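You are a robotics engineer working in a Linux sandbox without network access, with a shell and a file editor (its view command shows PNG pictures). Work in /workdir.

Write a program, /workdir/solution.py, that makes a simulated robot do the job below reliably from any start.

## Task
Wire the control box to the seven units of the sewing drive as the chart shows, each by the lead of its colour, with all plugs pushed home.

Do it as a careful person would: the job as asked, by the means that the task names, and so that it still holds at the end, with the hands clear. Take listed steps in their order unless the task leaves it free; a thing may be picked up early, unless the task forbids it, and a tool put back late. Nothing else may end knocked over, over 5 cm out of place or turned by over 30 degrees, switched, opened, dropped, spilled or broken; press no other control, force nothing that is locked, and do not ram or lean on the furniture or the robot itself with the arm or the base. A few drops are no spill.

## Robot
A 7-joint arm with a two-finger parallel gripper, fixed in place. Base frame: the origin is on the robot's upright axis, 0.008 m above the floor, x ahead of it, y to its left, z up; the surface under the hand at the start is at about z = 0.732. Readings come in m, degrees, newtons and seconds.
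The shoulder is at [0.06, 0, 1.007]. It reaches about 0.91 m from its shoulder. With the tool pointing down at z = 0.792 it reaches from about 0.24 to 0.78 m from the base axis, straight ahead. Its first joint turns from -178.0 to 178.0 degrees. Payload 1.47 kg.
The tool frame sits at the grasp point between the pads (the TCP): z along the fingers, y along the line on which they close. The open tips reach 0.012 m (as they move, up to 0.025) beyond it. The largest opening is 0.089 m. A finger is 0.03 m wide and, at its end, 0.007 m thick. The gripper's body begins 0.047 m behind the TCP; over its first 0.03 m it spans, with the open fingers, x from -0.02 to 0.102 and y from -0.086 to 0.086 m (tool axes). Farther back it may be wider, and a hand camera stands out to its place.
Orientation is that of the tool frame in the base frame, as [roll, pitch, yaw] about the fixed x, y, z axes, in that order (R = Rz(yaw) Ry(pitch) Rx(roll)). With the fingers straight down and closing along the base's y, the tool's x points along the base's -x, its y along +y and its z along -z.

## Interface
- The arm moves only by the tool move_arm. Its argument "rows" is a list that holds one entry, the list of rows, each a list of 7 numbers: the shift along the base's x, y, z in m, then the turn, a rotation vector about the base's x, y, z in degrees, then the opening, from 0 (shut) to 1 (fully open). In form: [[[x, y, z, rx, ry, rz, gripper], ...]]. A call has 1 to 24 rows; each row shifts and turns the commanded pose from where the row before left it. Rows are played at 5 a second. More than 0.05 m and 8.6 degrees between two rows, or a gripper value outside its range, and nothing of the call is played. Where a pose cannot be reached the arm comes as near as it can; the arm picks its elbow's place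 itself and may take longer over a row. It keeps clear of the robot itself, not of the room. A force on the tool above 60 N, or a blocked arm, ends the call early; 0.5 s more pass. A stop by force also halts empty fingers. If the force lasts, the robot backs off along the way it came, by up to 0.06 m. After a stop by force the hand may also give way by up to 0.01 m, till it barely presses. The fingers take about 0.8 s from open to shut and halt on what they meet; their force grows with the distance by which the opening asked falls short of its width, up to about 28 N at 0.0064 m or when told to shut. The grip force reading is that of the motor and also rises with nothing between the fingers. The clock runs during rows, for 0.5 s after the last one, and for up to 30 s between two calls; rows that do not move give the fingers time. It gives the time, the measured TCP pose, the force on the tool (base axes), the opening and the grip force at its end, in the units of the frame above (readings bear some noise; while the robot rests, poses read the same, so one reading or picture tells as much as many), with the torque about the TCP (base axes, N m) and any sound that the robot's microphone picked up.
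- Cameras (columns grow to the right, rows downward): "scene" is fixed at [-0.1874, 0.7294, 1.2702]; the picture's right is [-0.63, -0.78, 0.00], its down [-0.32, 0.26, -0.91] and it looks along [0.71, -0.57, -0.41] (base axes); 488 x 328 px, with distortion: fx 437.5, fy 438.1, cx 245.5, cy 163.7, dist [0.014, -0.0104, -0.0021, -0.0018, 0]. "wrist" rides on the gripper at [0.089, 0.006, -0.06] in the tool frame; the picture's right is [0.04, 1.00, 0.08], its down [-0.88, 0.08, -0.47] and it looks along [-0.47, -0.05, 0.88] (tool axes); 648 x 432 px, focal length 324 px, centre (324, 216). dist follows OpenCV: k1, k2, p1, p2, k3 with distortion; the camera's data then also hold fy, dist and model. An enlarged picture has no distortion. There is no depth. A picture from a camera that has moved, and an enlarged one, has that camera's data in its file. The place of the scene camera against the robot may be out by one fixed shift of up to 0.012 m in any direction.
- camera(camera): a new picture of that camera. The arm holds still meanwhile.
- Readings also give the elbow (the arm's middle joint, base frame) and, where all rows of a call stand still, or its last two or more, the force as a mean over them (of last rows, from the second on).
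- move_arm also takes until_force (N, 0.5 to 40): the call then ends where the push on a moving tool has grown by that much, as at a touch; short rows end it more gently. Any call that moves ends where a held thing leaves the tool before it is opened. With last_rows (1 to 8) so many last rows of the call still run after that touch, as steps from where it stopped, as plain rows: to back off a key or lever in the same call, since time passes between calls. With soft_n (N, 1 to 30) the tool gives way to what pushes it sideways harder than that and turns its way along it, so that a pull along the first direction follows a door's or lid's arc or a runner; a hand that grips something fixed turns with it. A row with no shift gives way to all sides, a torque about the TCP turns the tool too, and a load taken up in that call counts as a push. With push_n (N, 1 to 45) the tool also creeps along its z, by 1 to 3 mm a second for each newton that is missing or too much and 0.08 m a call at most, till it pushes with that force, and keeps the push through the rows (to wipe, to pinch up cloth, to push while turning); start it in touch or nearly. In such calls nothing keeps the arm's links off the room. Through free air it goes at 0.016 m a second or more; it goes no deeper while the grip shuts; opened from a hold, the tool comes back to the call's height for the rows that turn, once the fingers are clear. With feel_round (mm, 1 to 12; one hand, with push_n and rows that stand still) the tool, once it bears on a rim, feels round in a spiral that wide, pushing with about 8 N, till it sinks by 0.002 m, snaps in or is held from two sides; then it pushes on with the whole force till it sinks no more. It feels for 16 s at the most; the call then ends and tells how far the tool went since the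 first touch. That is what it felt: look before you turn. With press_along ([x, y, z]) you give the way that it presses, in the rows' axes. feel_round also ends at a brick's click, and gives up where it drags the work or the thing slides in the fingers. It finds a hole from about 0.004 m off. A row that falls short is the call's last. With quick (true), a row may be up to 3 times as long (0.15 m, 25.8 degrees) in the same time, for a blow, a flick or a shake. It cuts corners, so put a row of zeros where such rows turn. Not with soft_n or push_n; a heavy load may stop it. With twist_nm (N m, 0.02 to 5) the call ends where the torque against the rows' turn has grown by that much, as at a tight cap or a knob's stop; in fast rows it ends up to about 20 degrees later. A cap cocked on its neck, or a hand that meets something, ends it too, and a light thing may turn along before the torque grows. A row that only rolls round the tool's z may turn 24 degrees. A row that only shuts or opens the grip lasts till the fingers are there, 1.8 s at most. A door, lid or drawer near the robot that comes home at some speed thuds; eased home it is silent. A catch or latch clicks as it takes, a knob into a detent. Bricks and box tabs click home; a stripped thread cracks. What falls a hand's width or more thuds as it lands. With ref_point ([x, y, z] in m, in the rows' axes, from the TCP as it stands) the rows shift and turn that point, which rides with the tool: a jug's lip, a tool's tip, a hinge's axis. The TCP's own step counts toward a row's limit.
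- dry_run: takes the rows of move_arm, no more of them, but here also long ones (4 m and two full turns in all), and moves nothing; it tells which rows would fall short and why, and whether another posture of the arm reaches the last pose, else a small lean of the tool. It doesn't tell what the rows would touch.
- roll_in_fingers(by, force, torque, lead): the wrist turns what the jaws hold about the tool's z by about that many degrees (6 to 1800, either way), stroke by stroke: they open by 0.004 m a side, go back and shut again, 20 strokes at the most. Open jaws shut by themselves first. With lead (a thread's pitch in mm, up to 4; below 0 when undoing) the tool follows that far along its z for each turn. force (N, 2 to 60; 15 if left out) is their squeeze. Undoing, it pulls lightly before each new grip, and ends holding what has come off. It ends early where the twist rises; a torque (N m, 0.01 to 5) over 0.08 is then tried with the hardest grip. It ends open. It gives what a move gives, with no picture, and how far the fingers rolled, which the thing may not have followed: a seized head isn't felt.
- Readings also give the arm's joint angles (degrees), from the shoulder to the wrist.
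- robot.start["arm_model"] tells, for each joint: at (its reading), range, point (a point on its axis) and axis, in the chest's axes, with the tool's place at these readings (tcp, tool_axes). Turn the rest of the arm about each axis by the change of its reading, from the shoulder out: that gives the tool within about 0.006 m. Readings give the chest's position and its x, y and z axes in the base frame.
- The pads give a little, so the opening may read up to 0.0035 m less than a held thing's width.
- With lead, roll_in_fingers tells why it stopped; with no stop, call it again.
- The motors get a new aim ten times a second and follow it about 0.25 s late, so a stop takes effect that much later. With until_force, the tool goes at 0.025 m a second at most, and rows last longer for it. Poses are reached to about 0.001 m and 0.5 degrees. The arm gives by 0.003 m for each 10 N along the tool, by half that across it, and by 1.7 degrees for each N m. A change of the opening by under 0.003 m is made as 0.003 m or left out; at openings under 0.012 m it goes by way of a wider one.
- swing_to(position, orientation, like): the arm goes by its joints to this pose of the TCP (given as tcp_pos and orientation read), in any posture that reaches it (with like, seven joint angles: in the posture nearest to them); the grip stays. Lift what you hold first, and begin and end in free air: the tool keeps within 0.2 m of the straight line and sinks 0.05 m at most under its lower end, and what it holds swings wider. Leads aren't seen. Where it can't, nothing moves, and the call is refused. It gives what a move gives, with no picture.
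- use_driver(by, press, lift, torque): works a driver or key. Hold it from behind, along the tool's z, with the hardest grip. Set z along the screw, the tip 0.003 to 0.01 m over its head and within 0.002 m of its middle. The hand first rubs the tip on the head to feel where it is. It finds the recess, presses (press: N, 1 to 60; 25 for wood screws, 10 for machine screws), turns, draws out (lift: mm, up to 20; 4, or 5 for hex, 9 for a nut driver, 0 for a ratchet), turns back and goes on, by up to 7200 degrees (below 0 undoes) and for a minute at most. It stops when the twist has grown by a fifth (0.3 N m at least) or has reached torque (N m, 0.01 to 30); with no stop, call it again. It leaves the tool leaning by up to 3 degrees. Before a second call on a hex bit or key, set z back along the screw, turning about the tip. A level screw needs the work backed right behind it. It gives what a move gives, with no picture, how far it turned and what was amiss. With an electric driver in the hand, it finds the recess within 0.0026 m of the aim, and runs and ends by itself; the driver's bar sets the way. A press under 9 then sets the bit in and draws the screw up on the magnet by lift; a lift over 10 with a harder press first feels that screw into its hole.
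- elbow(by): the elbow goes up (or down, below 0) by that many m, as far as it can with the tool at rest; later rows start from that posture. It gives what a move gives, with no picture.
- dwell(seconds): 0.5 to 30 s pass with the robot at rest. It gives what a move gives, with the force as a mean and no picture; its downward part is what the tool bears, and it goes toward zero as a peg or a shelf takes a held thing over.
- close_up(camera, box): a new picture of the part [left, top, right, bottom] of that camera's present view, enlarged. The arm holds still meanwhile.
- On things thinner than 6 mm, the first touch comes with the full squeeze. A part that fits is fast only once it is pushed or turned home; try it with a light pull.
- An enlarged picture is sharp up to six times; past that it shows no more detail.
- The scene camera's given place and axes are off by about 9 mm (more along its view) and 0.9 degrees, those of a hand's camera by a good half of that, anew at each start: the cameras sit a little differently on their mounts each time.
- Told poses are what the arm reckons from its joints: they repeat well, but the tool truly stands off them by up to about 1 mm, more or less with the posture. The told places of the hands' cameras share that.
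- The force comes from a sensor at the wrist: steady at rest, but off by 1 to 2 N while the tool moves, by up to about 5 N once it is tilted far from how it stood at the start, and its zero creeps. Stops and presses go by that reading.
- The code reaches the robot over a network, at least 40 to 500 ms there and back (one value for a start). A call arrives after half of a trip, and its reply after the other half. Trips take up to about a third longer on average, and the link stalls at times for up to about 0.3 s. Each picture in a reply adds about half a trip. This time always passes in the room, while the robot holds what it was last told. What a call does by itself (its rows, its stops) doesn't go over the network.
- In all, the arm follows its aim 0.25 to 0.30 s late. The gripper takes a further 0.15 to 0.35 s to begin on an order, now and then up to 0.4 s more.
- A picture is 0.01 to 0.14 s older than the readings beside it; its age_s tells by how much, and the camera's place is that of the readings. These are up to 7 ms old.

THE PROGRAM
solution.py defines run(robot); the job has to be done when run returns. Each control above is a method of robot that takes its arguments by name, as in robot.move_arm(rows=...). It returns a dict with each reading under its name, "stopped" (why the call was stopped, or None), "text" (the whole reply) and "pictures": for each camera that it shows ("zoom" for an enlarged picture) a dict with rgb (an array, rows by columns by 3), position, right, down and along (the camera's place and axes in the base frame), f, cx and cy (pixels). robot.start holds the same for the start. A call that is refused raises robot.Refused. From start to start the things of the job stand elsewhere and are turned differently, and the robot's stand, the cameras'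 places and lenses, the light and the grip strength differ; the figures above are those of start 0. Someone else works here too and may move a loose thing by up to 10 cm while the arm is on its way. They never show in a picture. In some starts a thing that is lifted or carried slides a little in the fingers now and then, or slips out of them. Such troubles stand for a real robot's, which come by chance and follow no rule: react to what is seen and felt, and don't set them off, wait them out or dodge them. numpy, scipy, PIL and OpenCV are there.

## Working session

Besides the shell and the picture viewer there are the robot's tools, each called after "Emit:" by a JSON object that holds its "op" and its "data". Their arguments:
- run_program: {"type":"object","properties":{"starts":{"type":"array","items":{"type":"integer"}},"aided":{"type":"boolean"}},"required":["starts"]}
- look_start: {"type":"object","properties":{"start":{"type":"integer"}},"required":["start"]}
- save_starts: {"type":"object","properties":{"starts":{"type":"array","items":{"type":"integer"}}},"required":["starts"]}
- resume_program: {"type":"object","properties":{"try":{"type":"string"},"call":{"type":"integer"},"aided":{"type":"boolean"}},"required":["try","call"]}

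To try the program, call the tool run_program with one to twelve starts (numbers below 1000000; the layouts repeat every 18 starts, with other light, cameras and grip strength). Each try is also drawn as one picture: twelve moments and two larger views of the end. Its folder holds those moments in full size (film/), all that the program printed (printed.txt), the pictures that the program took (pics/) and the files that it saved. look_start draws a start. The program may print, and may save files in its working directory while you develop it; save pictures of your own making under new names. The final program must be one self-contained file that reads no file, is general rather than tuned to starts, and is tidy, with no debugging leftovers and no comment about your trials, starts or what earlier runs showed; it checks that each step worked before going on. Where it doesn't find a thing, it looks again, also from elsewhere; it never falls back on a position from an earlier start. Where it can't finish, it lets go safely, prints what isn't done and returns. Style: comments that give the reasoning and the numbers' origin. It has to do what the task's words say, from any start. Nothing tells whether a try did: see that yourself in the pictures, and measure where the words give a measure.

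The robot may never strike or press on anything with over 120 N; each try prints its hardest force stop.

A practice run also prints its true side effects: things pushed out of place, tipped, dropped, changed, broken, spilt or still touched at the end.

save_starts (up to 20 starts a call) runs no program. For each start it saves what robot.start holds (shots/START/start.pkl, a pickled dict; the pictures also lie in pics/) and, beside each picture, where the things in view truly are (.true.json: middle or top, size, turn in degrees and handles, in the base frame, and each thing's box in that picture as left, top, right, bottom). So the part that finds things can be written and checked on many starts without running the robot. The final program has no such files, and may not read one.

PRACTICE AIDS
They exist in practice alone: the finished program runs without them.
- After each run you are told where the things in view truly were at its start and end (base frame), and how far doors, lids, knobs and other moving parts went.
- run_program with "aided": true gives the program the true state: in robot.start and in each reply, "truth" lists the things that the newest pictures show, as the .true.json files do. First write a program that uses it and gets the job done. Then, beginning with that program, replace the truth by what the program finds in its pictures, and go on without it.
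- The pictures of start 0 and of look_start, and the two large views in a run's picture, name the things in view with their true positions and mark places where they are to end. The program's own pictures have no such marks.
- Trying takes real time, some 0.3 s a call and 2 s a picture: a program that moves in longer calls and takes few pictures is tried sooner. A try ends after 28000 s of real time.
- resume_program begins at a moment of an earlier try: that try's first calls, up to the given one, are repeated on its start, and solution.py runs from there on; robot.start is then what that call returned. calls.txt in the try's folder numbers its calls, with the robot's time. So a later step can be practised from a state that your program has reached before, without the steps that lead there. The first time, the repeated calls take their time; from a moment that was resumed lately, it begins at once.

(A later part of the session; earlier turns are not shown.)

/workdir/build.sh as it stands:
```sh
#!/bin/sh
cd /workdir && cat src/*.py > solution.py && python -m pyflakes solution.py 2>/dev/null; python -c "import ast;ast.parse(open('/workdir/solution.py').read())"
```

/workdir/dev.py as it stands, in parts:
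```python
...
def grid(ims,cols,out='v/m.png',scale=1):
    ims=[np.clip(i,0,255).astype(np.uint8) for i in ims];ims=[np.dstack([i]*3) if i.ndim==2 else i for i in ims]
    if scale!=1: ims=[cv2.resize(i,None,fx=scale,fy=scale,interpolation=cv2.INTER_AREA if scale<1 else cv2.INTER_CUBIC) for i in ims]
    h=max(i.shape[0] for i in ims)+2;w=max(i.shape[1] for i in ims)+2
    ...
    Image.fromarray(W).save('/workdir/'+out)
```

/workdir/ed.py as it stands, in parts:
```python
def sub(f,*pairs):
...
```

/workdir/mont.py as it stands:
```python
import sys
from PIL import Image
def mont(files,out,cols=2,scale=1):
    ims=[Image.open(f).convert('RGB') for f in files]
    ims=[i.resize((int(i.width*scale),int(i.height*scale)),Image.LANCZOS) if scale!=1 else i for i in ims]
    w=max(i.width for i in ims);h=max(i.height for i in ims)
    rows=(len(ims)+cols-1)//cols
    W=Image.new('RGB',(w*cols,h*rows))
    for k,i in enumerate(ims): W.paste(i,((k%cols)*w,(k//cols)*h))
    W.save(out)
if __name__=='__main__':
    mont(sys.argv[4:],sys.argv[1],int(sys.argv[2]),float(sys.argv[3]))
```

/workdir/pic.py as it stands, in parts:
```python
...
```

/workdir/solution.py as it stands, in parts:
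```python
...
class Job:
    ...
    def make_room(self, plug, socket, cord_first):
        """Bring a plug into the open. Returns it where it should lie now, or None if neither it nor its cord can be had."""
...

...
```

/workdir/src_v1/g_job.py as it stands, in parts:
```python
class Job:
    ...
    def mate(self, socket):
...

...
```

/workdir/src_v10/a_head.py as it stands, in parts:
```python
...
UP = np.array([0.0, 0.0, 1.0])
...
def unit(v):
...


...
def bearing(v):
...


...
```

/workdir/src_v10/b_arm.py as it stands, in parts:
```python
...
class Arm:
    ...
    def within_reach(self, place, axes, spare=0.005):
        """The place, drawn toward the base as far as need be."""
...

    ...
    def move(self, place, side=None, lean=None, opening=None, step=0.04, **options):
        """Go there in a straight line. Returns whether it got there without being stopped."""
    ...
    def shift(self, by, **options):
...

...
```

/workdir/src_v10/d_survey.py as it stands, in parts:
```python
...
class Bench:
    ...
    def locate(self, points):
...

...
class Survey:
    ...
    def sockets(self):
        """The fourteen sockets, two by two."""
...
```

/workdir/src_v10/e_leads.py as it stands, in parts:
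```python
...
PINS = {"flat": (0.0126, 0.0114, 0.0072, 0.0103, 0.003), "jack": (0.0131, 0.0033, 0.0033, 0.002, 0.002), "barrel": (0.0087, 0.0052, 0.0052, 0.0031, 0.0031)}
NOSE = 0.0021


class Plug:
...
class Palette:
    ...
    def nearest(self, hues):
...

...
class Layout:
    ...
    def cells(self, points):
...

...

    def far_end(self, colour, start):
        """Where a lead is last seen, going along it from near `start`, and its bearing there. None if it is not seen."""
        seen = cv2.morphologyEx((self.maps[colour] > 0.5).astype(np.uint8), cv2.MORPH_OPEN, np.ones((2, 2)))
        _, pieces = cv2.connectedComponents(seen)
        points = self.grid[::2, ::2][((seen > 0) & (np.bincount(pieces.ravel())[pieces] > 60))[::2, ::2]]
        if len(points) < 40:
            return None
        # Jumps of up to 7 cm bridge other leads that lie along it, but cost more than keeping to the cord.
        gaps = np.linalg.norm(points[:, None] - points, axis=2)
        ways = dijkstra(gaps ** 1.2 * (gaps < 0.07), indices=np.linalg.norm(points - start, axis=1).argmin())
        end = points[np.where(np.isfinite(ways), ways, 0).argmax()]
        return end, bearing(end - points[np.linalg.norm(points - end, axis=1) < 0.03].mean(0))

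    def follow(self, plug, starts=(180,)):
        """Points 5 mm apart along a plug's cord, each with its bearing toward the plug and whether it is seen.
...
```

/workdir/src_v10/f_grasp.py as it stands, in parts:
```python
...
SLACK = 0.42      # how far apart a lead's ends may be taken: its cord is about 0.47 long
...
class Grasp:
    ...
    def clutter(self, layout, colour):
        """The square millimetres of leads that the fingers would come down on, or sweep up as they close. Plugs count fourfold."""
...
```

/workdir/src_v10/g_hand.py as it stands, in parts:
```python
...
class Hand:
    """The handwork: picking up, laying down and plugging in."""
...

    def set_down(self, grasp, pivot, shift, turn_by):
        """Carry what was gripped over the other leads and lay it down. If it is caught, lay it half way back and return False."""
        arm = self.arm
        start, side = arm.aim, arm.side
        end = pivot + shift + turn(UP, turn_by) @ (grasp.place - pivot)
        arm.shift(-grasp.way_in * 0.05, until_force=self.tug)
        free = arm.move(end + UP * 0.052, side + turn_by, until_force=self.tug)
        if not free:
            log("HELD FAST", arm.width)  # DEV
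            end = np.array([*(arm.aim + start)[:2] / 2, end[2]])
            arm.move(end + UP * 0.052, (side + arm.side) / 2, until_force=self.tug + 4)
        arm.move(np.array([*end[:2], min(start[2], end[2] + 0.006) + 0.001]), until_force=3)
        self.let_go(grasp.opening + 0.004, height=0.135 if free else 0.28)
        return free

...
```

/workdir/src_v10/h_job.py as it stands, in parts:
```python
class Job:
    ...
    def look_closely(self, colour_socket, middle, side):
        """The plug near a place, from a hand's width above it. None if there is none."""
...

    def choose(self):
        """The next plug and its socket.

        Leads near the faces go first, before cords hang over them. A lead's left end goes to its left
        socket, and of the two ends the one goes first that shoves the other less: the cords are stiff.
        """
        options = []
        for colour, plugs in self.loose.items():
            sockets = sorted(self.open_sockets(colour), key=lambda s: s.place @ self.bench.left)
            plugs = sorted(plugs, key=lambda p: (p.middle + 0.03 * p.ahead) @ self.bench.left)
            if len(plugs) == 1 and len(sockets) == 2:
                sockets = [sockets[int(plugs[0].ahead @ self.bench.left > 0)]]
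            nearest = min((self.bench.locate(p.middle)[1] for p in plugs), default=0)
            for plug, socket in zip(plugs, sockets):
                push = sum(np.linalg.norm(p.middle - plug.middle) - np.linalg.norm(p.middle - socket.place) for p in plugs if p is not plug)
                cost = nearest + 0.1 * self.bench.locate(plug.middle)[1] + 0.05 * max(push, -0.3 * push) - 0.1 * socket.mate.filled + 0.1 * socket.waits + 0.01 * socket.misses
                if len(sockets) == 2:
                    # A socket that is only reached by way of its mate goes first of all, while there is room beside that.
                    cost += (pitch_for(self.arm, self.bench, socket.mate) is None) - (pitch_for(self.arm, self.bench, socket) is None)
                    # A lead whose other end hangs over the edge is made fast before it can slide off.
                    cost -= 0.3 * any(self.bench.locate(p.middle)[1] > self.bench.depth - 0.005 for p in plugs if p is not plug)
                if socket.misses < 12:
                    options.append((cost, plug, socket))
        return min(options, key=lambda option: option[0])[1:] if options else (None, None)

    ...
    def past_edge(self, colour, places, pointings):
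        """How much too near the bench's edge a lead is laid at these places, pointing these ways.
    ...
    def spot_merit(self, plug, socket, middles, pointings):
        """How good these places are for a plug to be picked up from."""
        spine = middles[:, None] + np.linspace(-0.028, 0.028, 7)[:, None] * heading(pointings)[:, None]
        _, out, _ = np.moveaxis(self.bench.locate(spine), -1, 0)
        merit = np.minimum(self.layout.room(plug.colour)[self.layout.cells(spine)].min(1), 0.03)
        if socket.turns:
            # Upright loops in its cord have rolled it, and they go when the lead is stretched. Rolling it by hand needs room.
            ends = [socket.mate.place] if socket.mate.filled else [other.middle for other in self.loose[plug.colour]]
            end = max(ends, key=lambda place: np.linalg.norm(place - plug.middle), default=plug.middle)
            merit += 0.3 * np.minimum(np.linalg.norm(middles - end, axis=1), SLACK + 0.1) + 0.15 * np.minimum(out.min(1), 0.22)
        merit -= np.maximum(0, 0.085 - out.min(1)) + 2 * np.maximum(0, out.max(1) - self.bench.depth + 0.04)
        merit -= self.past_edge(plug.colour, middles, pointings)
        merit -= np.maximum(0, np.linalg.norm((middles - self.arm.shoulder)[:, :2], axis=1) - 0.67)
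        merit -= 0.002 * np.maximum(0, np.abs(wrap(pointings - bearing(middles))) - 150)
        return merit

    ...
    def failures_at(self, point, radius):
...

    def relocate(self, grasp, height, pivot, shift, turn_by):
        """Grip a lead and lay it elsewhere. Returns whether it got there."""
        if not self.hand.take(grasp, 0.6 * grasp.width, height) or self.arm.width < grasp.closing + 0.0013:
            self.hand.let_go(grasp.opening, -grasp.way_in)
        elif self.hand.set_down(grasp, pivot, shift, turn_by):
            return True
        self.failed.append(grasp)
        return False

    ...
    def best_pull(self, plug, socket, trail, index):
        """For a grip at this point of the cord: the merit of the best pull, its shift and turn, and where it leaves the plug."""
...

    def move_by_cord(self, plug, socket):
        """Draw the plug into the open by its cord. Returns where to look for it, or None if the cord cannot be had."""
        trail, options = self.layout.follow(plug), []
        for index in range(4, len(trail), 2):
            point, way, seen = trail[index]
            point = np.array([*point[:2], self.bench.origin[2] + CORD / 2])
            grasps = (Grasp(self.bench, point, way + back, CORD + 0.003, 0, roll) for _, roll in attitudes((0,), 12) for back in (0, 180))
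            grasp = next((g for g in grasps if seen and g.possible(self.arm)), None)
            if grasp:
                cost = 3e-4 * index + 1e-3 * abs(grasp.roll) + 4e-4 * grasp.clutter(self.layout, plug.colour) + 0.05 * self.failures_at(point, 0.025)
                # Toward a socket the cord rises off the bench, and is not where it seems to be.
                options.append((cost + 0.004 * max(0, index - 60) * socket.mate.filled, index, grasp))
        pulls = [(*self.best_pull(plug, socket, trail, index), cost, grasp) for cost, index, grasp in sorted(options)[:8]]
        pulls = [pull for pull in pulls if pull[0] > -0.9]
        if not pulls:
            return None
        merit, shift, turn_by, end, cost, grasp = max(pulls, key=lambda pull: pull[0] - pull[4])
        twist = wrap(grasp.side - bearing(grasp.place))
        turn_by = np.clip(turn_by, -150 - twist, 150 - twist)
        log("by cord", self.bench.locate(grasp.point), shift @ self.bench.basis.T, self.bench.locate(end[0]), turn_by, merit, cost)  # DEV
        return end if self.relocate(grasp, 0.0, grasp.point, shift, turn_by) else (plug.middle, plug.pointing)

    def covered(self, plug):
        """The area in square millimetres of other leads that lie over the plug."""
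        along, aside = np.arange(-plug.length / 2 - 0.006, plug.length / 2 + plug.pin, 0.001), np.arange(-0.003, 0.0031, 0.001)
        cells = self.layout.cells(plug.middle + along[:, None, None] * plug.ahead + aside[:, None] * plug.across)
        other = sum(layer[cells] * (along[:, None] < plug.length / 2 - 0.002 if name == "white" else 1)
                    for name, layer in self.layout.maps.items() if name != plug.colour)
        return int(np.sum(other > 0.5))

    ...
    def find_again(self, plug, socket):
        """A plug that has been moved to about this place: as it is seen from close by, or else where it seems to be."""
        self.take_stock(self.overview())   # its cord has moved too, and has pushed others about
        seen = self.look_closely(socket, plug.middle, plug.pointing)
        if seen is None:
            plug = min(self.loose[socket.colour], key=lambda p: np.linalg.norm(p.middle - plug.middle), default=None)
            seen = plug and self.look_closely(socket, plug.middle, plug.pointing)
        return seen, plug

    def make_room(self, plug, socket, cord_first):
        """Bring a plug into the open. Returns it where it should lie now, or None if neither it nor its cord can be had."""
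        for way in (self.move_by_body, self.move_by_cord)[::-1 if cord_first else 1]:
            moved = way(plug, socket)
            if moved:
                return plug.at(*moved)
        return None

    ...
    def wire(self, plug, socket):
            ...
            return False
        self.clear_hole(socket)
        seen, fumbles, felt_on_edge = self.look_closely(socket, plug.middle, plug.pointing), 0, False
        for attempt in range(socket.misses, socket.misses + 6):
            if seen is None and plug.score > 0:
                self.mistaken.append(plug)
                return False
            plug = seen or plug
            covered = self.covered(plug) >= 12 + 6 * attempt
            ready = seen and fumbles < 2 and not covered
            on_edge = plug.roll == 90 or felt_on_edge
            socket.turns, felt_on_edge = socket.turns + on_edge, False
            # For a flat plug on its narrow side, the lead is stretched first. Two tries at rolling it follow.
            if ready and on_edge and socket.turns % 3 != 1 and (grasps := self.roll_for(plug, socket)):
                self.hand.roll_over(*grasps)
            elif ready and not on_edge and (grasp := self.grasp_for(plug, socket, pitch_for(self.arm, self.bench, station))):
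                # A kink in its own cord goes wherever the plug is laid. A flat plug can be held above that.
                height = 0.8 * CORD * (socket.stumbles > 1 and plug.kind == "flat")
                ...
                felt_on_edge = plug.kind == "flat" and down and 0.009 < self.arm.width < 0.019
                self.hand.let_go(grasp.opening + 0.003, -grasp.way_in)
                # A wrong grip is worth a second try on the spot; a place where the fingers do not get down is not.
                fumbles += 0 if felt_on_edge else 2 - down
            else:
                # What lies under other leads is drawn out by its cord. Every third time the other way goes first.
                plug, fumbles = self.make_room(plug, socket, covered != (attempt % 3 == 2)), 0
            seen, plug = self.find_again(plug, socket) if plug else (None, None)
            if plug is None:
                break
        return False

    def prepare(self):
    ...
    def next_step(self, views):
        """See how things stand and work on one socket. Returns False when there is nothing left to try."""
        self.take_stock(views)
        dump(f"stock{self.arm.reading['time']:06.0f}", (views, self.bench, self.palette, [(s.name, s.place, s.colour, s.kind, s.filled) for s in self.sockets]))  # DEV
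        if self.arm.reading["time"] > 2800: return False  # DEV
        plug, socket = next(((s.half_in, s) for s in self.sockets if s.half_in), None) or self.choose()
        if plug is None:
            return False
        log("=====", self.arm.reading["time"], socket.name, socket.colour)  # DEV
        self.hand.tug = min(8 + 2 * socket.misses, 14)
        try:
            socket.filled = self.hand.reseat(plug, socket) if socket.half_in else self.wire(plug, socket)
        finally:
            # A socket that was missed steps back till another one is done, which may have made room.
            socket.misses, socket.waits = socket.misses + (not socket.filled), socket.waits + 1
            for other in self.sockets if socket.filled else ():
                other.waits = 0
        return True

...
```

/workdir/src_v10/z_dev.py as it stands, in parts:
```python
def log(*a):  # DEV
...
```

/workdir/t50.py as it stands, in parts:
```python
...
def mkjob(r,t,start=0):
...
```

```bash
cd /workdir && cat > /tmp/e.py <<'EOF'
from ed import *
sub('e_leads.py',('''    def far_end(self, colour, start):
        """Where a lead is last seen, going along it from near `start`, and its bearing there. None if it is not seen."""
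        seen = cv2.morphologyEx((self.maps[colour] > 0.5).astype(np.uint8), cv2.MORPH_OPEN, np.ones((2, 2)))
        _, pieces = cv2.connectedComponents(seen)
        points = self.grid[::2, ::2][((seen > 0) & (np.bincount(pieces.ravel())[pieces] > 60))[::2, ::2]]
''','''    def points_on(self, colour):
        """Places 2 mm apart that a lead covers. Mere specks of its colour are left out."""
        seen = cv2.morphologyEx((self.maps[colour] > 0.5).astype(np.uint8), cv2.MORPH_OPEN, np.ones((2, 2)))
        _, pieces = cv2.connectedComponents(seen)
        return self.grid[::2, ::2][((seen > 0) & (np.bincount(pieces.ravel())[pieces] > 60))[::2, ::2]]

    def depth_in_loop(self, socket):
        """How far each place lies inside the loop that a lead makes between this socket and its mate. Below zero is outside."""
        ends, points = np.array([socket.place, socket.mate.place]), self.points_on(socket.colour)
        rows, columns = self.cells(np.vstack([ends, points[np.linalg.norm(points[:, None] - ends, axis=2).sum(1) < LEAD + 0.04]]))
        inside = cv2.fillConvexPoly(np.zeros(self.detail.shape, np.uint8), cv2.convexHull(np.int32([columns, rows]).T), 1)
        return (cv2.distanceTransform(inside, cv2.DIST_L2, 3) - cv2.distanceTransform(1 - inside, cv2.DIST_L2, 3)) * 0.001

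    def far_end(self, colour, start):
        """Where a lead is last seen, going along it from near `start`, and its bearing there. None if it is not seen."""
        points = self.points_on(colour)
'''),('NOSE = 0.0021\n','NOSE = 0.0021\nLEAD = 0.54   # a lead\'s length from shoulder to shoulder\n'))
sub('g_hand.py',('''    def set_down(self, grasp, pivot, shift, turn_by):''','''    def set_down(self, grasp, pivot, shift, turn_by, by_way_of=None):'''),
('''        arm.shift(-grasp.way_in * 0.05, until_force=self.tug)
        free =''','''        arm.shift(-grasp.way_in * 0.05, until_force=self.tug)
        if by_way_of is not None:
            arm.move(arm.within_reach(start + by_way_of, arm.aim_axes), until_force=4)
        free ='''))
sub('h_job.py',
('''    def choose(self):''','''    def snares(self, socket):
        """How deep each place lies in the loops of plugged leads that can't stretch to this socket.

        A plug that is lifted out of such a loop threads it, and is then held back by it.
        """
        far = [s for s in self.sockets[::2] if s.filled and s.mate.filled
               and np.linalg.norm(s.place - socket.place) + np.linalg.norm(s.mate.place - socket.place) > SLACK * self.bench.size]
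        return np.max([np.full(self.layout.detail.shape, -1.0)] + [self.layout.depth_in_loop(s) for s in far], 0)

    def snared(self, plug, socket):
        """Whether such a loop lies round the plug's sleeve, or against it."""
        return self.snares(socket)[self.layout.cells(plug.middle - plug.ahead * 0.02)] > -0.007

    def end_cost(self, plug, socket, other):
        """What speaks against beginning a lead with this plug, rather than with the other."""
        sleeve = socket.place - self.bench.inward * 0.045
        push = np.linalg.norm(other.middle - plug.middle) - np.linalg.norm(other.middle - socket.place)
        cost = 0.05 * max(push, -0.3 * push) + 0.05 * self.snared(plug, socket)
        if self.bench.locate(other.middle)[1] > self.bench.depth - 0.005:
            return cost - 0.3   # a lead that hangs over the edge is made fast before it can slide off
        # If the cord stays straight, it may shove the other plug off the bench.
        shoved = sleeve + unit(other.middle - sleeve) * (LEAD - 0.07)
        return cost + 0.5 * np.clip(self.bench.locate(shoved)[1] - self.bench.depth, 0, 0.15)

    def choose(self):'''),
('''                push = sum(np.linalg.norm(p.middle - plug.middle) - np.linalg.norm(p.middle - socket.place) for p in plugs if p is not plug)
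                cost = nearest + 0.1 * self.bench.locate(plug.middle)[1] + 0.05 * max(push, -0.3 * push) - 0.1 * socket.mate.filled + 0.1 * socket.waits + 0.01 * socket.misses
''','''                cost = nearest + 0.1 * self.bench.locate(plug.middle)[1] - 0.1 * socket.mate.filled + 0.1 * socket.waits + 0.01 * socket.misses
                cost += sum(self.end_cost(plug, socket, other) for other in plugs if other is not plug)
'''),
('''                    # A lead whose other end hangs over the edge is made fast before it can slide off.
                    cost -= 0.3 * any(self.bench.locate(p.middle)[1] > self.bench.depth - 0.005 for p in plugs if p is not plug)
''',''),
('''        merit -= self.past_edge(plug.colour, middles, pointings)
''','''        merit -= self.past_edge(plug.colour, middles, pointings) + 0.5 * np.maximum(0, self.snares(socket)[self.layout.cells(spine)].max(1) + 0.02)
'''),
('''    def relocate(self, grasp, height, pivot, shift, turn_by):
        """Grip a lead and lay it elsewhere. Returns whether it got there."""''','''    def relocate(self, grasp, height, *move):
        """Grip a lead and lay it elsewhere (see Hand.set_down). Returns whether it got there."""'''),
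('elif self.hand.set_down(grasp, pivot, shift, turn_by):','elif self.hand.set_down(grasp, *move):'),
('''    def move_by_cord(self, plug, socket):
        """Draw the plug into the open by its cord. Returns where to look for it, or None if the cord cannot be had."""
        trail, options = self.layout.follow(plug), []
''','''    def cord_grasps(self, trail, socket):
        """The grasps along a cord, the best first, each with its cost and its number on the trail."""
        snares, options = self.snares(socket), []
'''),
('''                cost = 3e-4 * index + 1e-3 * abs(grasp.roll) + 4e-4 * grasp.clutter(self.layout, plug.colour) + 0.05 * self.failures_at(point, 0.025)
''','''                cost = 3e-4 * index + 1e-3 * abs(grasp.roll) + 4e-4 * grasp.clutter(self.layout, socket.colour)
                cost += 0.05 * self.failures_at(point, 0.025) + 0.5 * max(0, snares[self.layout.cells(point)] + 0.04)
'''),
('''        pulls = [(*self.best_pull(plug, socket, trail, index), cost, grasp) for cost, index, grasp in sorted(options)[:8]]
''','''        return sorted(options)

    def move_by_cord(self, plug, socket):
        """Draw the plug into the open by its cord. Returns where to look for it, or None if the cord cannot be had."""
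        trail = self.layout.follow(plug)
        pulls = [(*self.best_pull(plug, socket, trail, index), cost, grasp) for cost, index, grasp in self.cord_grasps(trail, socket)[:8]]
'''),
('''    def covered(self, plug):''','''    def haul_in(self, plug, socket):
        """Fetch up a plug that hangs over the edge from its other end's socket. Returns where to look for it, or None if it doesn't hang.

        The cord is raised into a steep gable, which draws the plug on to the bench. Laid over to one side, it is too bowed to push it off again.
        """
        bench = self.bench
        if plug.score or not socket.mate.filled or bench.locate(plug.middle + plug.ahead * 0.09)[1] < bench.depth:
            return None
        options = self.cord_grasps(self.layout.follow(plug)[:20], socket)
        if not options:
            return None
        grasp, sleeve = options[0][2], socket.mate.place - bench.inward * 0.045 - UP * bench.socket_height
        along, aside = unit(grasp.point - sleeve), unit(socket.mate.place - socket.place)
        beyond = max(0.08, LEAD - 0.08 - np.linalg.norm(grasp.point - sleeve))   # less a plug, and what the bends take up
        goal = sleeve + along * min((bench.depth - 0.145) / abs(along @ bench.inward), 0.3)
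        foot = goal - along * 0.42 * beyond
        end = foot + unit(aside - along * (aside @ along)) * 0.8 * beyond
        end = self.arm.within_reach(end - bench.inward * max(0, 0.11 - bench.locate(end)[1]), grasp.axes, 0.02)
        log("by haul", bench.locate(grasp.point), bench.locate(goal), bench.locate(end), beyond)  # DEV
        self.relocate(grasp, 0.0, grasp.point, end - grasp.point, 0.0, foot + UP * 0.9 * beyond - grasp.point)
        return goal, bearing(goal - end)

    def covered(self, plug):'''),
('''        for way in (self.move_by_body, self.move_by_cord)[::-1 if cord_first else 1]:''','''        for way in (self.haul_in, *(self.move_by_body, self.move_by_cord)[::-1 if cord_first else 1]):'''),
('''            covered = self.covered(plug) >= 12 + 6 * attempt
''','''            covered = self.covered(plug) >= 12 + 6 * attempt or attempt < socket.misses + 2 and self.snared(plug, socket)
'''))
EOF
python3 -c "import sys;sys.path.insert(0,'.');exec(open('/tmp/e.py').read())"; cat resume_tail.py resume_body.py resume.txt; for a in "91 1372.7" "150 1722.7" "102 397" "133 781" "150 1441.5"; do set -- $a; awk -v t=$2 '$4=="camera" && $2<=t+8 {l=$0} END{print l}' runs/049_start$1/calls.txt; done; awk '$4=="camera" && $2<=1019 {l=$0} END{print l}' runs/045_start114/calls.txt;  awk '$4=="camera" && $2<=711.5 {l=$0} END{print l}' runs/045_start94/calls.txt
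```

```text
def run(robot):
    import pickle, glob, json
    RUN, T, COL = min((l.split() for l in open('/workdir/resume.txt') if l.strip()), key=lambda l: abs(float(l[1])-robot.start['time']))
    def conv(o):
        if isinstance(o,list): return [conv(a) for a in o]
        if isinstance(o,dict):
            d={k:conv(a) for k,a in o.items() if k!='__c'}
            if '__c' in o:
                x=object.__new__(globals()[o['__c']]);x.__dict__.update(d);return x
            return d
        return o
    f=min(glob.glob(f'/workdir/runs/{RUN}/stock*.pkl'),key=lambda f:abs(int(f[-10:-4])-float(T)))
    views,bench,pal,S=conv(pickle.load(open(f,'rb')))
    st=pickle.load(open(sorted(glob.glob('/workdir/shots/*/start.pkl'))[0],'rb'))
    now=dict(robot.move_arm(rows=[[[0]*6+[1]]]));now['pictures']=robot.camera(camera='wrist')['pictures'];now['arm_model']=st['arm_model']
    robot.start.update(now)
    job=Job(robot);arm=job.arm
    arm.side=bearing(arm.place)+wrap(arm.side-bearing(arm.place));arm.note_pose()
    v=views[0];arm.fix=np.concatenate([v.told_axes.T@(v.place-v.told_place),Rotation.from_matrix(v.told_axes.T@v.axes).as_rotvec()])
    job.bench,job.palette=bench,pal
    job.sockets=[Socket(n,p,c,k,np.sign((p-arm.shoulder)@bench.left)) for n,p,c,k,fl in S]
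    for s,x in zip(job.sockets,S): s.filled=x[4]
    for a,b in zip(job.sockets[::2],job.sockets[1::2]): a.mate,b.mate=b,a
    job.hand=Hand(arm,bench);job.prepare=lambda:None
    exec(open('/workdir/resume_body.py').read(),{**globals(),**locals()})
for s in job.sockets: s.misses = 0 if s.colour == COL else 99
for _ in range(2):
    try:
        if not job.next_step(job.overview()): break
    except Caught as caught:
        job.hand.get_clear(*caught.args)
job.take_stock(job.overview())
045_start97 251.6 red
045_start105 226.8 orange
880 1372.8 s camera
1054 1728.3 s camera
253 397.0 s camera
505 786.2 s camera
893 1441.6 s camera
715 1018.5 s camera
467 710.8 s camera
```

```bash
cd /workdir && awk '$4=="camera" && $2<=781.5 {l=$0} END{print l}' runs/049_start133/calls.txt; cat > resume.txt <<'EOF'
049_start91 1372.7 yellow
049_start150 1722.7 purple
049_start102 397 purple
049_start133 781 blue
045_start114 1018.5 purple
045_start94 710.8 blue
EOF
sed -i 's/range(2)/range(3)/' resume_body.py
cat > t63.py <<'EOF'
exec(open('t50.py').read().split("if __name__")[0])
for r,t,lay,col in (('049_start91',1373,1,'yellow'),('049_start150',1722,6,'purple'),('049_start150',2118,6,'purple'),('049_start102',397,12,'purple'),('049_start133',781,7,'blue'),('045_start114',1018,6,'purple'),('045_start94',710,4,'blue'),('049_start91',1296,1,'yellow')):
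    _l=log;log=lambda *a:None
    job=mkjob(r,t,lay);log=_l
    plug,socket=job.choose()
    print(r,t,socket.name,socket.colour,job.bench.locate(plug.middle),job.snared(plug,socket))
    t0=time.time();p=job.make_room(plug,socket,True);print('  ->',job.bench.locate(p.middle),job.snared(p,socket),time.time()-t0)
EOF
python3 t63.py && ./build.sh && cat resume_tail.py >> solution.py
```

```text
503 781.1 s camera
049_start91 1373 the unit for port 3 yellow [0.156 0.332 0.003] False
by haul [0.1299, 0.2937, 0.0022] [0.1068, 0.2341, 0.0017] [-0.0668, 0.2142, 0.0015] 0.1933
  -> [0.1068 0.2341 0.0017] False 0.13068675994873047
049_start150 1722 the unit for port 7 purple [-0.124  0.332  0.003] False
by haul [-0.1299, 0.2874, 0.0022] [-0.1234, 0.2341, 0.0018] [0.0589, 0.1648, 0.0012] 0.2159
  -> [-0.1234  0.2341  0.0018] False 0.1491093635559082
049_start150 2118 the unit for port 7 purple [-0.142  0.266  0.003] False
by haul [-0.1303, 0.2222, 0.0022] [-0.1323, 0.2341, 0.0024] [0.1084, 0.1551, 0.0015] 0.2804
  -> [-0.1323  0.2341  0.0024] False 0.14880967140197754
049_start102 397 the unit for port 7 purple [-0.3591  0.2194  0.006 ] False
by cord [-0.3197, 0.1971, 0.0022] [-0.0258, -0.0542, 0.0] [-0.3405, 0.187, 0.006] -56.9385 0.0308 0.0012
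  -> [-0.3405  0.187   0.006 ] False 0.2526247501373291
049_start133 781 port 1 blue [-0.071   0.1827  0.006 ] True
by cord [0.0716, 0.1552, 0.0022] [0.1708, -0.0568, 0.0] [0.1039, 0.1431, 0.006] 0.0 0.0176 0.0072
  -> [0.1039 0.1431 0.006 ] False 0.27269840240478516
045_start114 1018 port 7 purple [0.034  0.1744 0.006 ] True
by cord [-0.1826, 0.1183, 0.0022] [-0.201, 0.0894, 0.0] [-0.1713, 0.1376, 0.006] -35.9967 -0.0002 0.012
  -> [-0.1713  0.1376  0.006 ] False 0.3388357162475586
045_start94 710 port 1 blue [-0.0593  0.1303  0.006 ] True
by cord [0.0437, 0.131, 0.0022] [0.1188, -0.0168, 0.0] [0.0576, 0.1264, 0.006] -29.8952 0.036 0.0048
  -> [0.0576 0.1264 0.006 ] False 0.26140832901000977
049_start91 1296 the unit for port 3 yellow [0.2861 0.3037 0.006 ] False
by cord [0.2511, 0.2728, 0.0022] [0.0067, -0.0596, 0.0] [0.2617, 0.2594, 0.006] 57.6137 0.03 0.0012
  -> [0.2617 0.2594 0.006 ] False 0.35410571098327637
```

Emit:
{"op": "resume_program", "data": {"try": "049_start91", "call": 880, "aided": true}}

```text
start 91: the program ran to its end; ended at 1531 s after 91 calls; force stops 0; side effects: none; picture: runs/050_start91/film.png
truly, at the start (base frame, m): blue lead middle [0.411, 0.346, 0.742]; blue plug middle [0.486, 0.586, 0.744], turned -34.0 degrees; blue plug middle [0.427, 0.105, 0.744], turned -151.0 degrees; green lead middle [0.554, 0.266, 0.741]; green plug middle [0.584, 0.512, 0.744], turned 14.0 degrees; green plug middle [0.515, 0.02, 0.744], turned -173.0 degrees; yellow lead middle [0.353, 0.339, 0.742]; yellow plug middle [0.33, 0.583, 0.744], turned 38.0 degrees; yellow plug middle [0.308, 0.088, 0.745], turned 162.0 degrees; red lead middle [0.518, 0.177, 0.742]; red plug middle [0.579, 0.404, 0.744], turned -36.0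 degrees; red plug middle [0.531, -0.064, 0.744], turned 153.0 degrees; white lead middle [0.33, 0.233, 0.741]; white plug middle [0.328, 0.488, 0.744], turned 0.0 degrees; white plug middle [0.329, -0.022, 0.744], turned -180.0 degrees; orange lead middle [0.426, 0.262, 0.743]
truly, at the end (base frame, m): blue lead middle [0.548, 0.464, 0.766]; blue plug middle [0.632, 0.631, 0.781], turned -95.0 degrees; blue plug middle [0.601, 0.359, 0.781], turned -96.0 degrees; green lead middle [0.483, 0.364, 0.753]; green plug middle [0.611, 0.443, 0.781], turned -96.0 degrees; green plug middle [0.598, 0.326, 0.781], turned -96.0 degrees; yellow lead middle [0.496, 0.407, 0.757]; yellow plug middle [0.621, 0.527, 0.781], turned -80.0 degrees; yellow plug middle [0.594, 0.292, 0.781], turned -96.0 degrees; red lead middle [0.47, 0.165, 0.753]; red plug middle [0.588, 0.26, 0.78], turned -97.0 degrees; red plug middle [0.558, -0.003, 0.78], turned -98.0 degrees; white lead middle [0.498, 0.125, 0.769]; white plug middle [0.585, 0.226, 0.781], turned -97.0 degrees; white plug middle [0.55, -0.078, 0.781], turned -97.0 degrees; orange lead middle [0.521, 0.23, 0.767]
```

Emit:
{"op": "resume_program", "data": {"try": "049_start150", "call": 1054, "aided": true}}

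```text
start 150: the program ran to its end; ended at 2047 s after 178 calls; force stops 0; side effects: none; picture: runs/051_start150/film.png
truly, at the start (base frame, m): blue lead middle [0.406, 0.381, 0.743]; blue plug middle [0.299, 0.61, 0.746], turned 24.0 degrees; blue plug middle [0.58, 0.211, 0.746], turned -108.0 degrees; green lead middle [0.487, 0.396, 0.743]; green plug middle [0.353, 0.601, 0.746], turned 13.0 degrees; green plug middle [0.63, 0.195, 0.746], turned -166.0 degrees; yellow lead middle [0.29, 0.377, 0.744]; yellow plug middle [0.13, 0.578, 0.746], turned 44.0 degrees; yellow plug middle [0.433, 0.164, 0.747], turned -152.0 degrees; red lead middle [0.399, 0.306, 0.744]; red plug middle [0.235, 0.485, 0.746], turned 6.0 degrees; red plug middle [0.613, 0.174, 0.746], turned -111.0 degrees; white lead middle [0.452, 0.19, 0.745]; white plug middle [0.237, 0.324, 0.746], turned 55.0 degrees; white plug middle [0.674, 0.088, 0.746], turned -95.0 degrees; orange lead middle [0.372, 0.409, 0.744]
truly, at the end (base frame, m): blue lead middle [0.355, 0.504, 0.759]; green lead middle [0.373, 0.46, 0.766]; green plug middle [0.426, 0.553, 0.782], turned -51.0 degrees; yellow lead middle [0.389, 0.44, 0.768]; red lead middle [0.534, 0.232, 0.757]; red plug middle [0.707, 0.201, 0.782], turned -51.0 degrees; white lead middle [0.593, 0.184, 0.766]; white plug middle [0.754, 0.143, 0.782], turned -51.0 degrees; orange lead middle [0.51, 0.312, 0.76]; orange plug middle [0.656, 0.264, 0.782], turned -53.0 degrees; purple lead middle [0.624, 0.151, 0.767]; purple plug middle [0.806, 0.081, 0.783], turned -50.0 degrees
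```

```bash
cd /workdir; ./lg 050_start91 130; ./lg 051_start150 130; python3 pic.py 051_start150 1722-2047 4 .55
```

```text
===== 1382.6 the unit for port 3 yellow
close yellow []
close yellow []
by haul [0.1281, 0.2947, 0.0022] [0.1052, 0.2341, 0.0017] [-0.068, 0.2129, 0.0015] 0.1931
take 0 0 0.0 height 0.0004 width 0.0028 wanted 0.0075
close yellow []
close yellow [([0.0531, 0.3104, 0.006], 86, 0.84, 0)]
plan 7 False (7, 0, 22) 0
take 7 0 0.0 height 0.0006 width 0.0112 wanted 0.0111
plug in the unit for port 3 yellow [0.0204, 0.0, 0.0242] 7 10.0
RESULT the unit for port 3 yellow True
===== 1738.5 the unit for port 7 purple
close purple []
close purple []
by haul [-0.126, 0.2881, 0.0022] [-0.1203, 0.2341, 0.0018] [0.0607, 0.1619, 0.0012] 0.2157
take 0 0 0.0 height 0.0007 width 0.003 wanted 0.0075
close purple []
close purple [([-0.1279, 0.1567, 0.006], -108, 0.84, 90)]
by cord [0.0371, 0.2078, 0.0022] [-0.1193, -0.0125, 0.0] [-0.0936, 0.1465, 0.006] 51.7582 0.0317 0.0126
take 0 0 0.0 height 0.0008 width 0.0022 wanted 0.0075
close purple [([-0.0606, 0.1491, 0.006], -51, 0.46, 90)]
by body 162 162 0.0 [0.0685, 0.29, 0.006] 140.0 0.1395
take 0 0 0.0045 height 0.0062 width 0.0078 wanted 0.0112
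close purple []
close purple []
close purple [([-0.1977, 0.0971, 0.006], -67, 0.98, 0)]
plan 10 False (10, 0, 0) 0
take 10 0 0.0 height 0.0007 width 0.0148 wanted 0.0138
plug in the unit for port 7 purple [0.021, -0.0, 0.0261] 10 0.0
REAR PUSH
regrip 0.0089 [0.13, -0.26, 0.12]
RESULT the unit for port 7 purple True
[('1054', '1728.3'), ('1056', '1729.4'), ('1059', '1733.2'), ('1061', '1736.0'), ('1063', '1738.7'), ('1067', '1747.1'), ('1070', '1754.6'), ('1071', '1755.1'), ('1091', '1810.6'), ('1093', '1813.3'), ('1095', '1816.1'), ('1097', '1821.3'), ('1098', '1821.8'), ('1113', '1861.5'), ('1115', '1864.2'), ('1119', '1869.5'), ('1122', '1877.2'), ('1134', '1898.7'), ('1136', '1901.4'), ('1138', '1904.2'), ('1140', '1909.5'), ('1141', '1910.1'), ('1143', '1912.5'), ('1151', '1936.1'), ('1213', '2015.6'), ('1215', '2018.3'), ('1219', '2023.5'), ('1221', '2028.8'), ('1224', '2032.7'), ('1226', '2035.4'), ('1228', '2038.1'), ('1232', '2046.4')]
```

Emit:
{"op": "resume_program", "data": {"try": "049_start133", "call": 503, "aided": true}}

```text
start 133: the program ran to its end; ended at 1002 s after 132 calls; force stops 0; side effects: none; picture: runs/052_start133/film.png
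truly, at the start (base frame, m): blue lead middle [0.497, 0.203, 0.741]; blue plug middle [0.495, 0.455, 0.745], turned -8.0 degrees; blue plug middle [0.491, -0.048, 0.744], turned -168.0 degrees; green lead middle [0.581, 0.18, 0.741]; green plug middle [0.538, 0.435, 0.744], turned 9.0 degrees; green plug middle [0.62, -0.075, 0.744], turned -171.0 degrees; yellow lead middle [0.393, 0.238, 0.741]; yellow plug middle [0.355, 0.481, 0.744], turned -15.0 degrees; yellow plug middle [0.406, -0.012, 0.744], turned 166.0 degrees; red lead middle [0.536, 0.077, 0.741]; red plug middle [0.566, 0.33, 0.744], turned 3.0 degrees; red plug middle [0.498, -0.176, 0.744], turned 172.0 degrees; white lead middle [0.301, 0.067, 0.733]; white plug middle [0.347, 0.277, 0.745], turned -70.0 degrees; white plug middle [0.378, -0.167, 0.744], turned -158.0 degrees; orange lead middle [0.516, 0.31, 0.742]
truly, at the end (base frame, m): blue lead middle [0.483, 0.42, 0.758]; blue plug middle [0.592, 0.556, 0.782], turned -87.0 degrees; blue plug middle [0.608, 0.285, 0.782], turned -86.0 degrees; green lead middle [0.569, 0.247, 0.759]; green plug middle [0.604, 0.366, 0.782], turned -86.0 degrees; green plug middle [0.611, 0.251, 0.782], turned -87.0 degrees; yellow lead middle [0.359, 0.228, 0.741]; yellow plug middle [0.355, 0.48, 0.744], turned -12.0 degrees; yellow plug middle [0.392, -0.022, 0.744], turned -155.0 degrees; red lead middle [0.505, 0.049, 0.757]; red plug middle [0.613, 0.181, 0.782], turned -87.0 degrees; red plug middle [0.629, -0.083, 0.782], turned -87.0 degrees; white lead middle [0.301, 0.067, 0.733]; white plug middle [0.347, 0.277, 0.745], turned -70.0 degrees; white plug middle [0.378, -0.167, 0.744], turned -158.0 degrees; orange lead middle [0.496, 0.076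, 0.759]
```

Emit:
{"op": "resume_program", "data": {"try": "045_start114", "call": 715, "aided": true}}

```text
start 114: the program ran to its end; ended at 1243 s after 148 calls; force stops 0; side effects: none; picture: runs/053_start114/film.png
truly, at the start (base frame, m): blue lead middle [0.405, 0.379, 0.743]; blue plug middle [0.299, 0.609, 0.746], turned 25.0 degrees; blue plug middle [0.579, 0.211, 0.746], turned -106.0 degrees; green lead middle [0.486, 0.4, 0.743]; green plug middle [0.353, 0.601, 0.746], turned 13.0 degrees; green plug middle [0.619, 0.203, 0.746], turned -175.0 degrees; yellow lead middle [0.291, 0.378, 0.745]; yellow plug middle [0.434, 0.165, 0.747], turned -152.0 degrees; red lead middle [0.397, 0.304, 0.744]; red plug middle [0.248, 0.487, 0.746], turned -8.0 degrees; red plug middle [0.612, 0.175, 0.746], turned -109.0 degrees; white lead middle [0.451, 0.189, 0.745]; white plug middle [0.24, 0.324, 0.746], turned 50.0 degrees; white plug middle [0.666, 0.092, 0.746], turned -83.0 degrees; orange lead middle [0.379, 0.408, 0.746]; orange plug middle [0.538, 0.231, 0.747], turned -109.0 degrees
truly, at the end (base frame, m): blue lead middle [0.363, 0.504, 0.768]; blue plug middle [0.306, 0.7, 0.783], turned -50.0 degrees; blue plug middle [0.479, 0.486, 0.783], turned -50.0 degrees; green lead middle [0.449, 0.4, 0.767]; green plug middle [0.426, 0.552, 0.783], turned -49.0 degrees; green plug middle [0.5, 0.461, 0.782], turned -52.0 degrees; yellow lead middle [0.36, 0.441, 0.762]; yellow plug middle [0.372, 0.619, 0.783], turned 130.0 degrees; yellow plug middle [0.521, 0.435, 0.783], turned 129.0 degrees; red lead middle [0.539, 0.226, 0.758]; red plug middle [0.54, 0.408, 0.783], turned -52.0 degrees; red plug middle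 [0.707, 0.201, 0.782], turned -50.0 degrees; white lead middle [0.576, 0.194, 0.761]; white plug middle [0.561, 0.381, 0.783], turned -51.0 degrees; white plug middle [0.754, 0.143, 0.782], turned -52.0 degrees; orange lead middle [0.509, 0.304, 0.761]
```

```bash
cd /workdir; ./lg 052_start133 130; ./lg 053_start114 130; python3 pic.py 051_start150 1813-1814,1821.5-1822,1864-1865,1877-1878,1901-1902,2035-2036 3 .62; cp v/m.png v/m1.png;  python3 pic.py 053_start114 1018-1200 4 .55
```

```text
===== 799.1 port 1 blue
close blue [([-0.0673, 0.1821, 0.006], -99, 0.92, 20)]
by cord [0.0752, 0.1543, 0.0022] [0.1708, -0.0568, 0.0] [0.1076, 0.1423, 0.006] -2.9979 0.021 0.0072
take 0 0 0.0 height 0.0008 width 0.0035 wanted 0.0075
close blue [([0.0861, 0.1044, 0.006], -54, 0.99, 90)]
by body 89.0 49 -0.016 [0.0176, 0.2281, 0.006] -40.0 0.1797
take 0 0 0.0045 height 0.005 width 0.0144 wanted 0.0116
close blue [([0.0179, 0.2283, 0.006], -94, 1.0, 0)]
plan 7 False (7, 0, 0) 0
take 7 0 0.0 height 0.0006 width 0.0144 wanted 0.0143
plug in port 1 blue [0.0205, 0.0, 0.024] 7 0.0
RESULT port 1 blue True
===== 1030.2 port 7 purple
close purple [([0.0326, 0.1739, 0.006], 119, 1.0, 0)]
by cord [-0.1839, 0.1173, 0.0022] [-0.201, 0.0894, 0.0] [-0.1725, 0.137, 0.006] -38.9941 0.0069 0.012
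take 0 0 0.0 height 0.0004 width 0.0028 wanted 0.0075
close purple [([-0.1619, 0.2015, 0.006], 72, 0.79, 90)]
by body 69.0 29 -0.016 [-0.0755, 0.286, 0.006] 20.0 0.19
take 0 0 0.0045 height 0.0049 width 0.014 wanted 0.0112
close purple [([-0.0768, 0.2854, 0.006], 91, 0.98, 0)]
plan 7 False (7, 0, 0) 0
take 7 0 0.0 height 0.0004 width 0.014 wanted 0.0138
plug in port 7 purple [0.0213, -0.0, 0.0242] 7 0.0
RESULT port 7 purple True
[('1093', '1813.3'), ('1098', '1821.8'), ('1115', '1864.2'), ('1122', '1877.2'), ('1136', '1901.4'), ('1226', '2035.4')]
[('715', '1018.5'), ('717', '1019.4'), ('720', '1023.0'), ('722', '1025.5'), ('726', '1030.3'), ('728', '1033.2'), ('733', '1042.2'), ('747', '1079.1'), ('749', '1081.6'), ('753', '1086.8'), ('757', '1093.9'), ('771', '1125.7'), ('773', '1128.2'), ('777', '1133.7'), ('781', '1140.8'), ('789', '1160.8'), ('820', '1196.2'), ('822', '1198.7')]
```

View /workdir/v/m1.png

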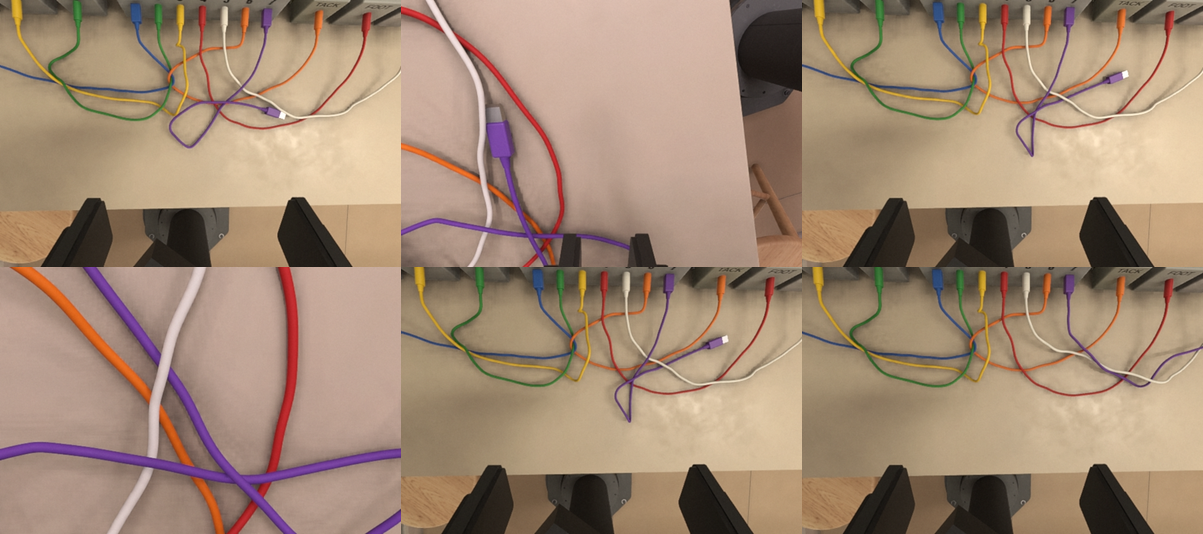

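```bash
cd /workdir && cat > /tmp/e.py <<'EOF'
from ed import *
sub('h_job.py',('''        seen = self.look_closely(socket, plug.middle, plug.pointing)
        if seen is None:
            plug = min(self.loose[socket.colour], key=lambda p: np.linalg.norm(p.middle - plug.middle), default=None)
            seen = plug and self.look_closely(socket, plug.middle, plug.pointing)
        return seen, plug
''','''        nearest = min(self.loose[socket.colour], key=lambda p: np.linalg.norm(p.middle - plug.middle), default=None)
        seen = nearest and self.look_closely(socket, nearest.middle, nearest.pointing)
        return seen or self.look_closely(socket, plug.middle, plug.pointing), nearest
'''),
('''            if plug is None:
                break
        return False
''','''            if not (seen or plug):
                break
        return False
'''),
('> 2800: return False','> 3600: return False'))
EOF
python3 -c "import sys;sys.path.insert(0,'.');exec(open('/tmp/e.py').read())"; ./build.sh; cp -r src src_v11; grep -n -A36 "def wire" src/h_job.py
```

```text
392:    def wire(self, plug, socket):
393-        """One attempt at a socket: free the plug if need be, pick it up and plug it in. Returns whether it is home."""
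394-        station = self.station_for(socket)
395-        if station is None:
396-            return False
397-        self.clear_hole(socket)
398-        seen, fumbles, felt_on_edge = self.look_closely(socket, plug.middle, plug.pointing), 0, False
399-        for attempt in range(socket.misses, socket.misses + 6):
400-            if seen is None and plug.score > 0:
401-                self.mistaken.append(plug)
402-                return False
403-            plug = seen or plug
404-            covered = self.covered(plug) >= 12 + 6 * attempt or attempt < socket.misses + 2 and self.snared(plug, socket)
405-            ready = seen and fumbles < 2 and not covered
406-            on_edge = plug.roll == 90 or felt_on_edge
407-            socket.turns, felt_on_edge = socket.turns + on_edge, False
408-            # For a flat plug on its narrow side, the lead is stretched first. Two tries at rolling it follow.
409-            if ready and on_edge and socket.turns % 3 != 1 and (grasps := self.roll_for(plug, socket)):
410-                self.hand.roll_over(*grasps)
411-            elif ready and not on_edge and (grasp := self.grasp_for(plug, socket, pitch_for(self.arm, self.bench, station))):
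412-                # A kink in its own cord goes wherever the plug is laid. A flat plug can be held above that.
413-                height = 0.8 * CORD * (socket.stumbles > 1 and plug.kind == "flat")
414-                down = self.hand.take(grasp, height + 0.0025, height)
415-                socket.stumbles += not down
416-                plug = plug.laid_flat()
417-                if down and self.hand.holds_corners(plug):
418-                    grasp = self.hand.square_up(plug, grasp, station)
419-                if down and self.hand.holds(plug):
420-                    return self.hand.plug_in(plug, grasp, socket, station)
421-                felt_on_edge = plug.kind == "flat" and down and 0.009 < self.arm.width < 0.019
422-                self.hand.let_go(grasp.opening + 0.003, -grasp.way_in)
423-                # A wrong grip is worth a second try on the spot; a place where the fingers do not get down is not.
424-                fumbles += 0 if felt_on_edge else 2 - down
425-            else:
426-                # What lies under other leads is drawn out by its cord. Every third time the other way goes first.
427-                plug, fumbles = self.make_room(plug, socket, covered != (attempt % 3 == 2)), 0
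428-            seen, plug = self.find_again(plug, socket) if plug else (None, None)
```

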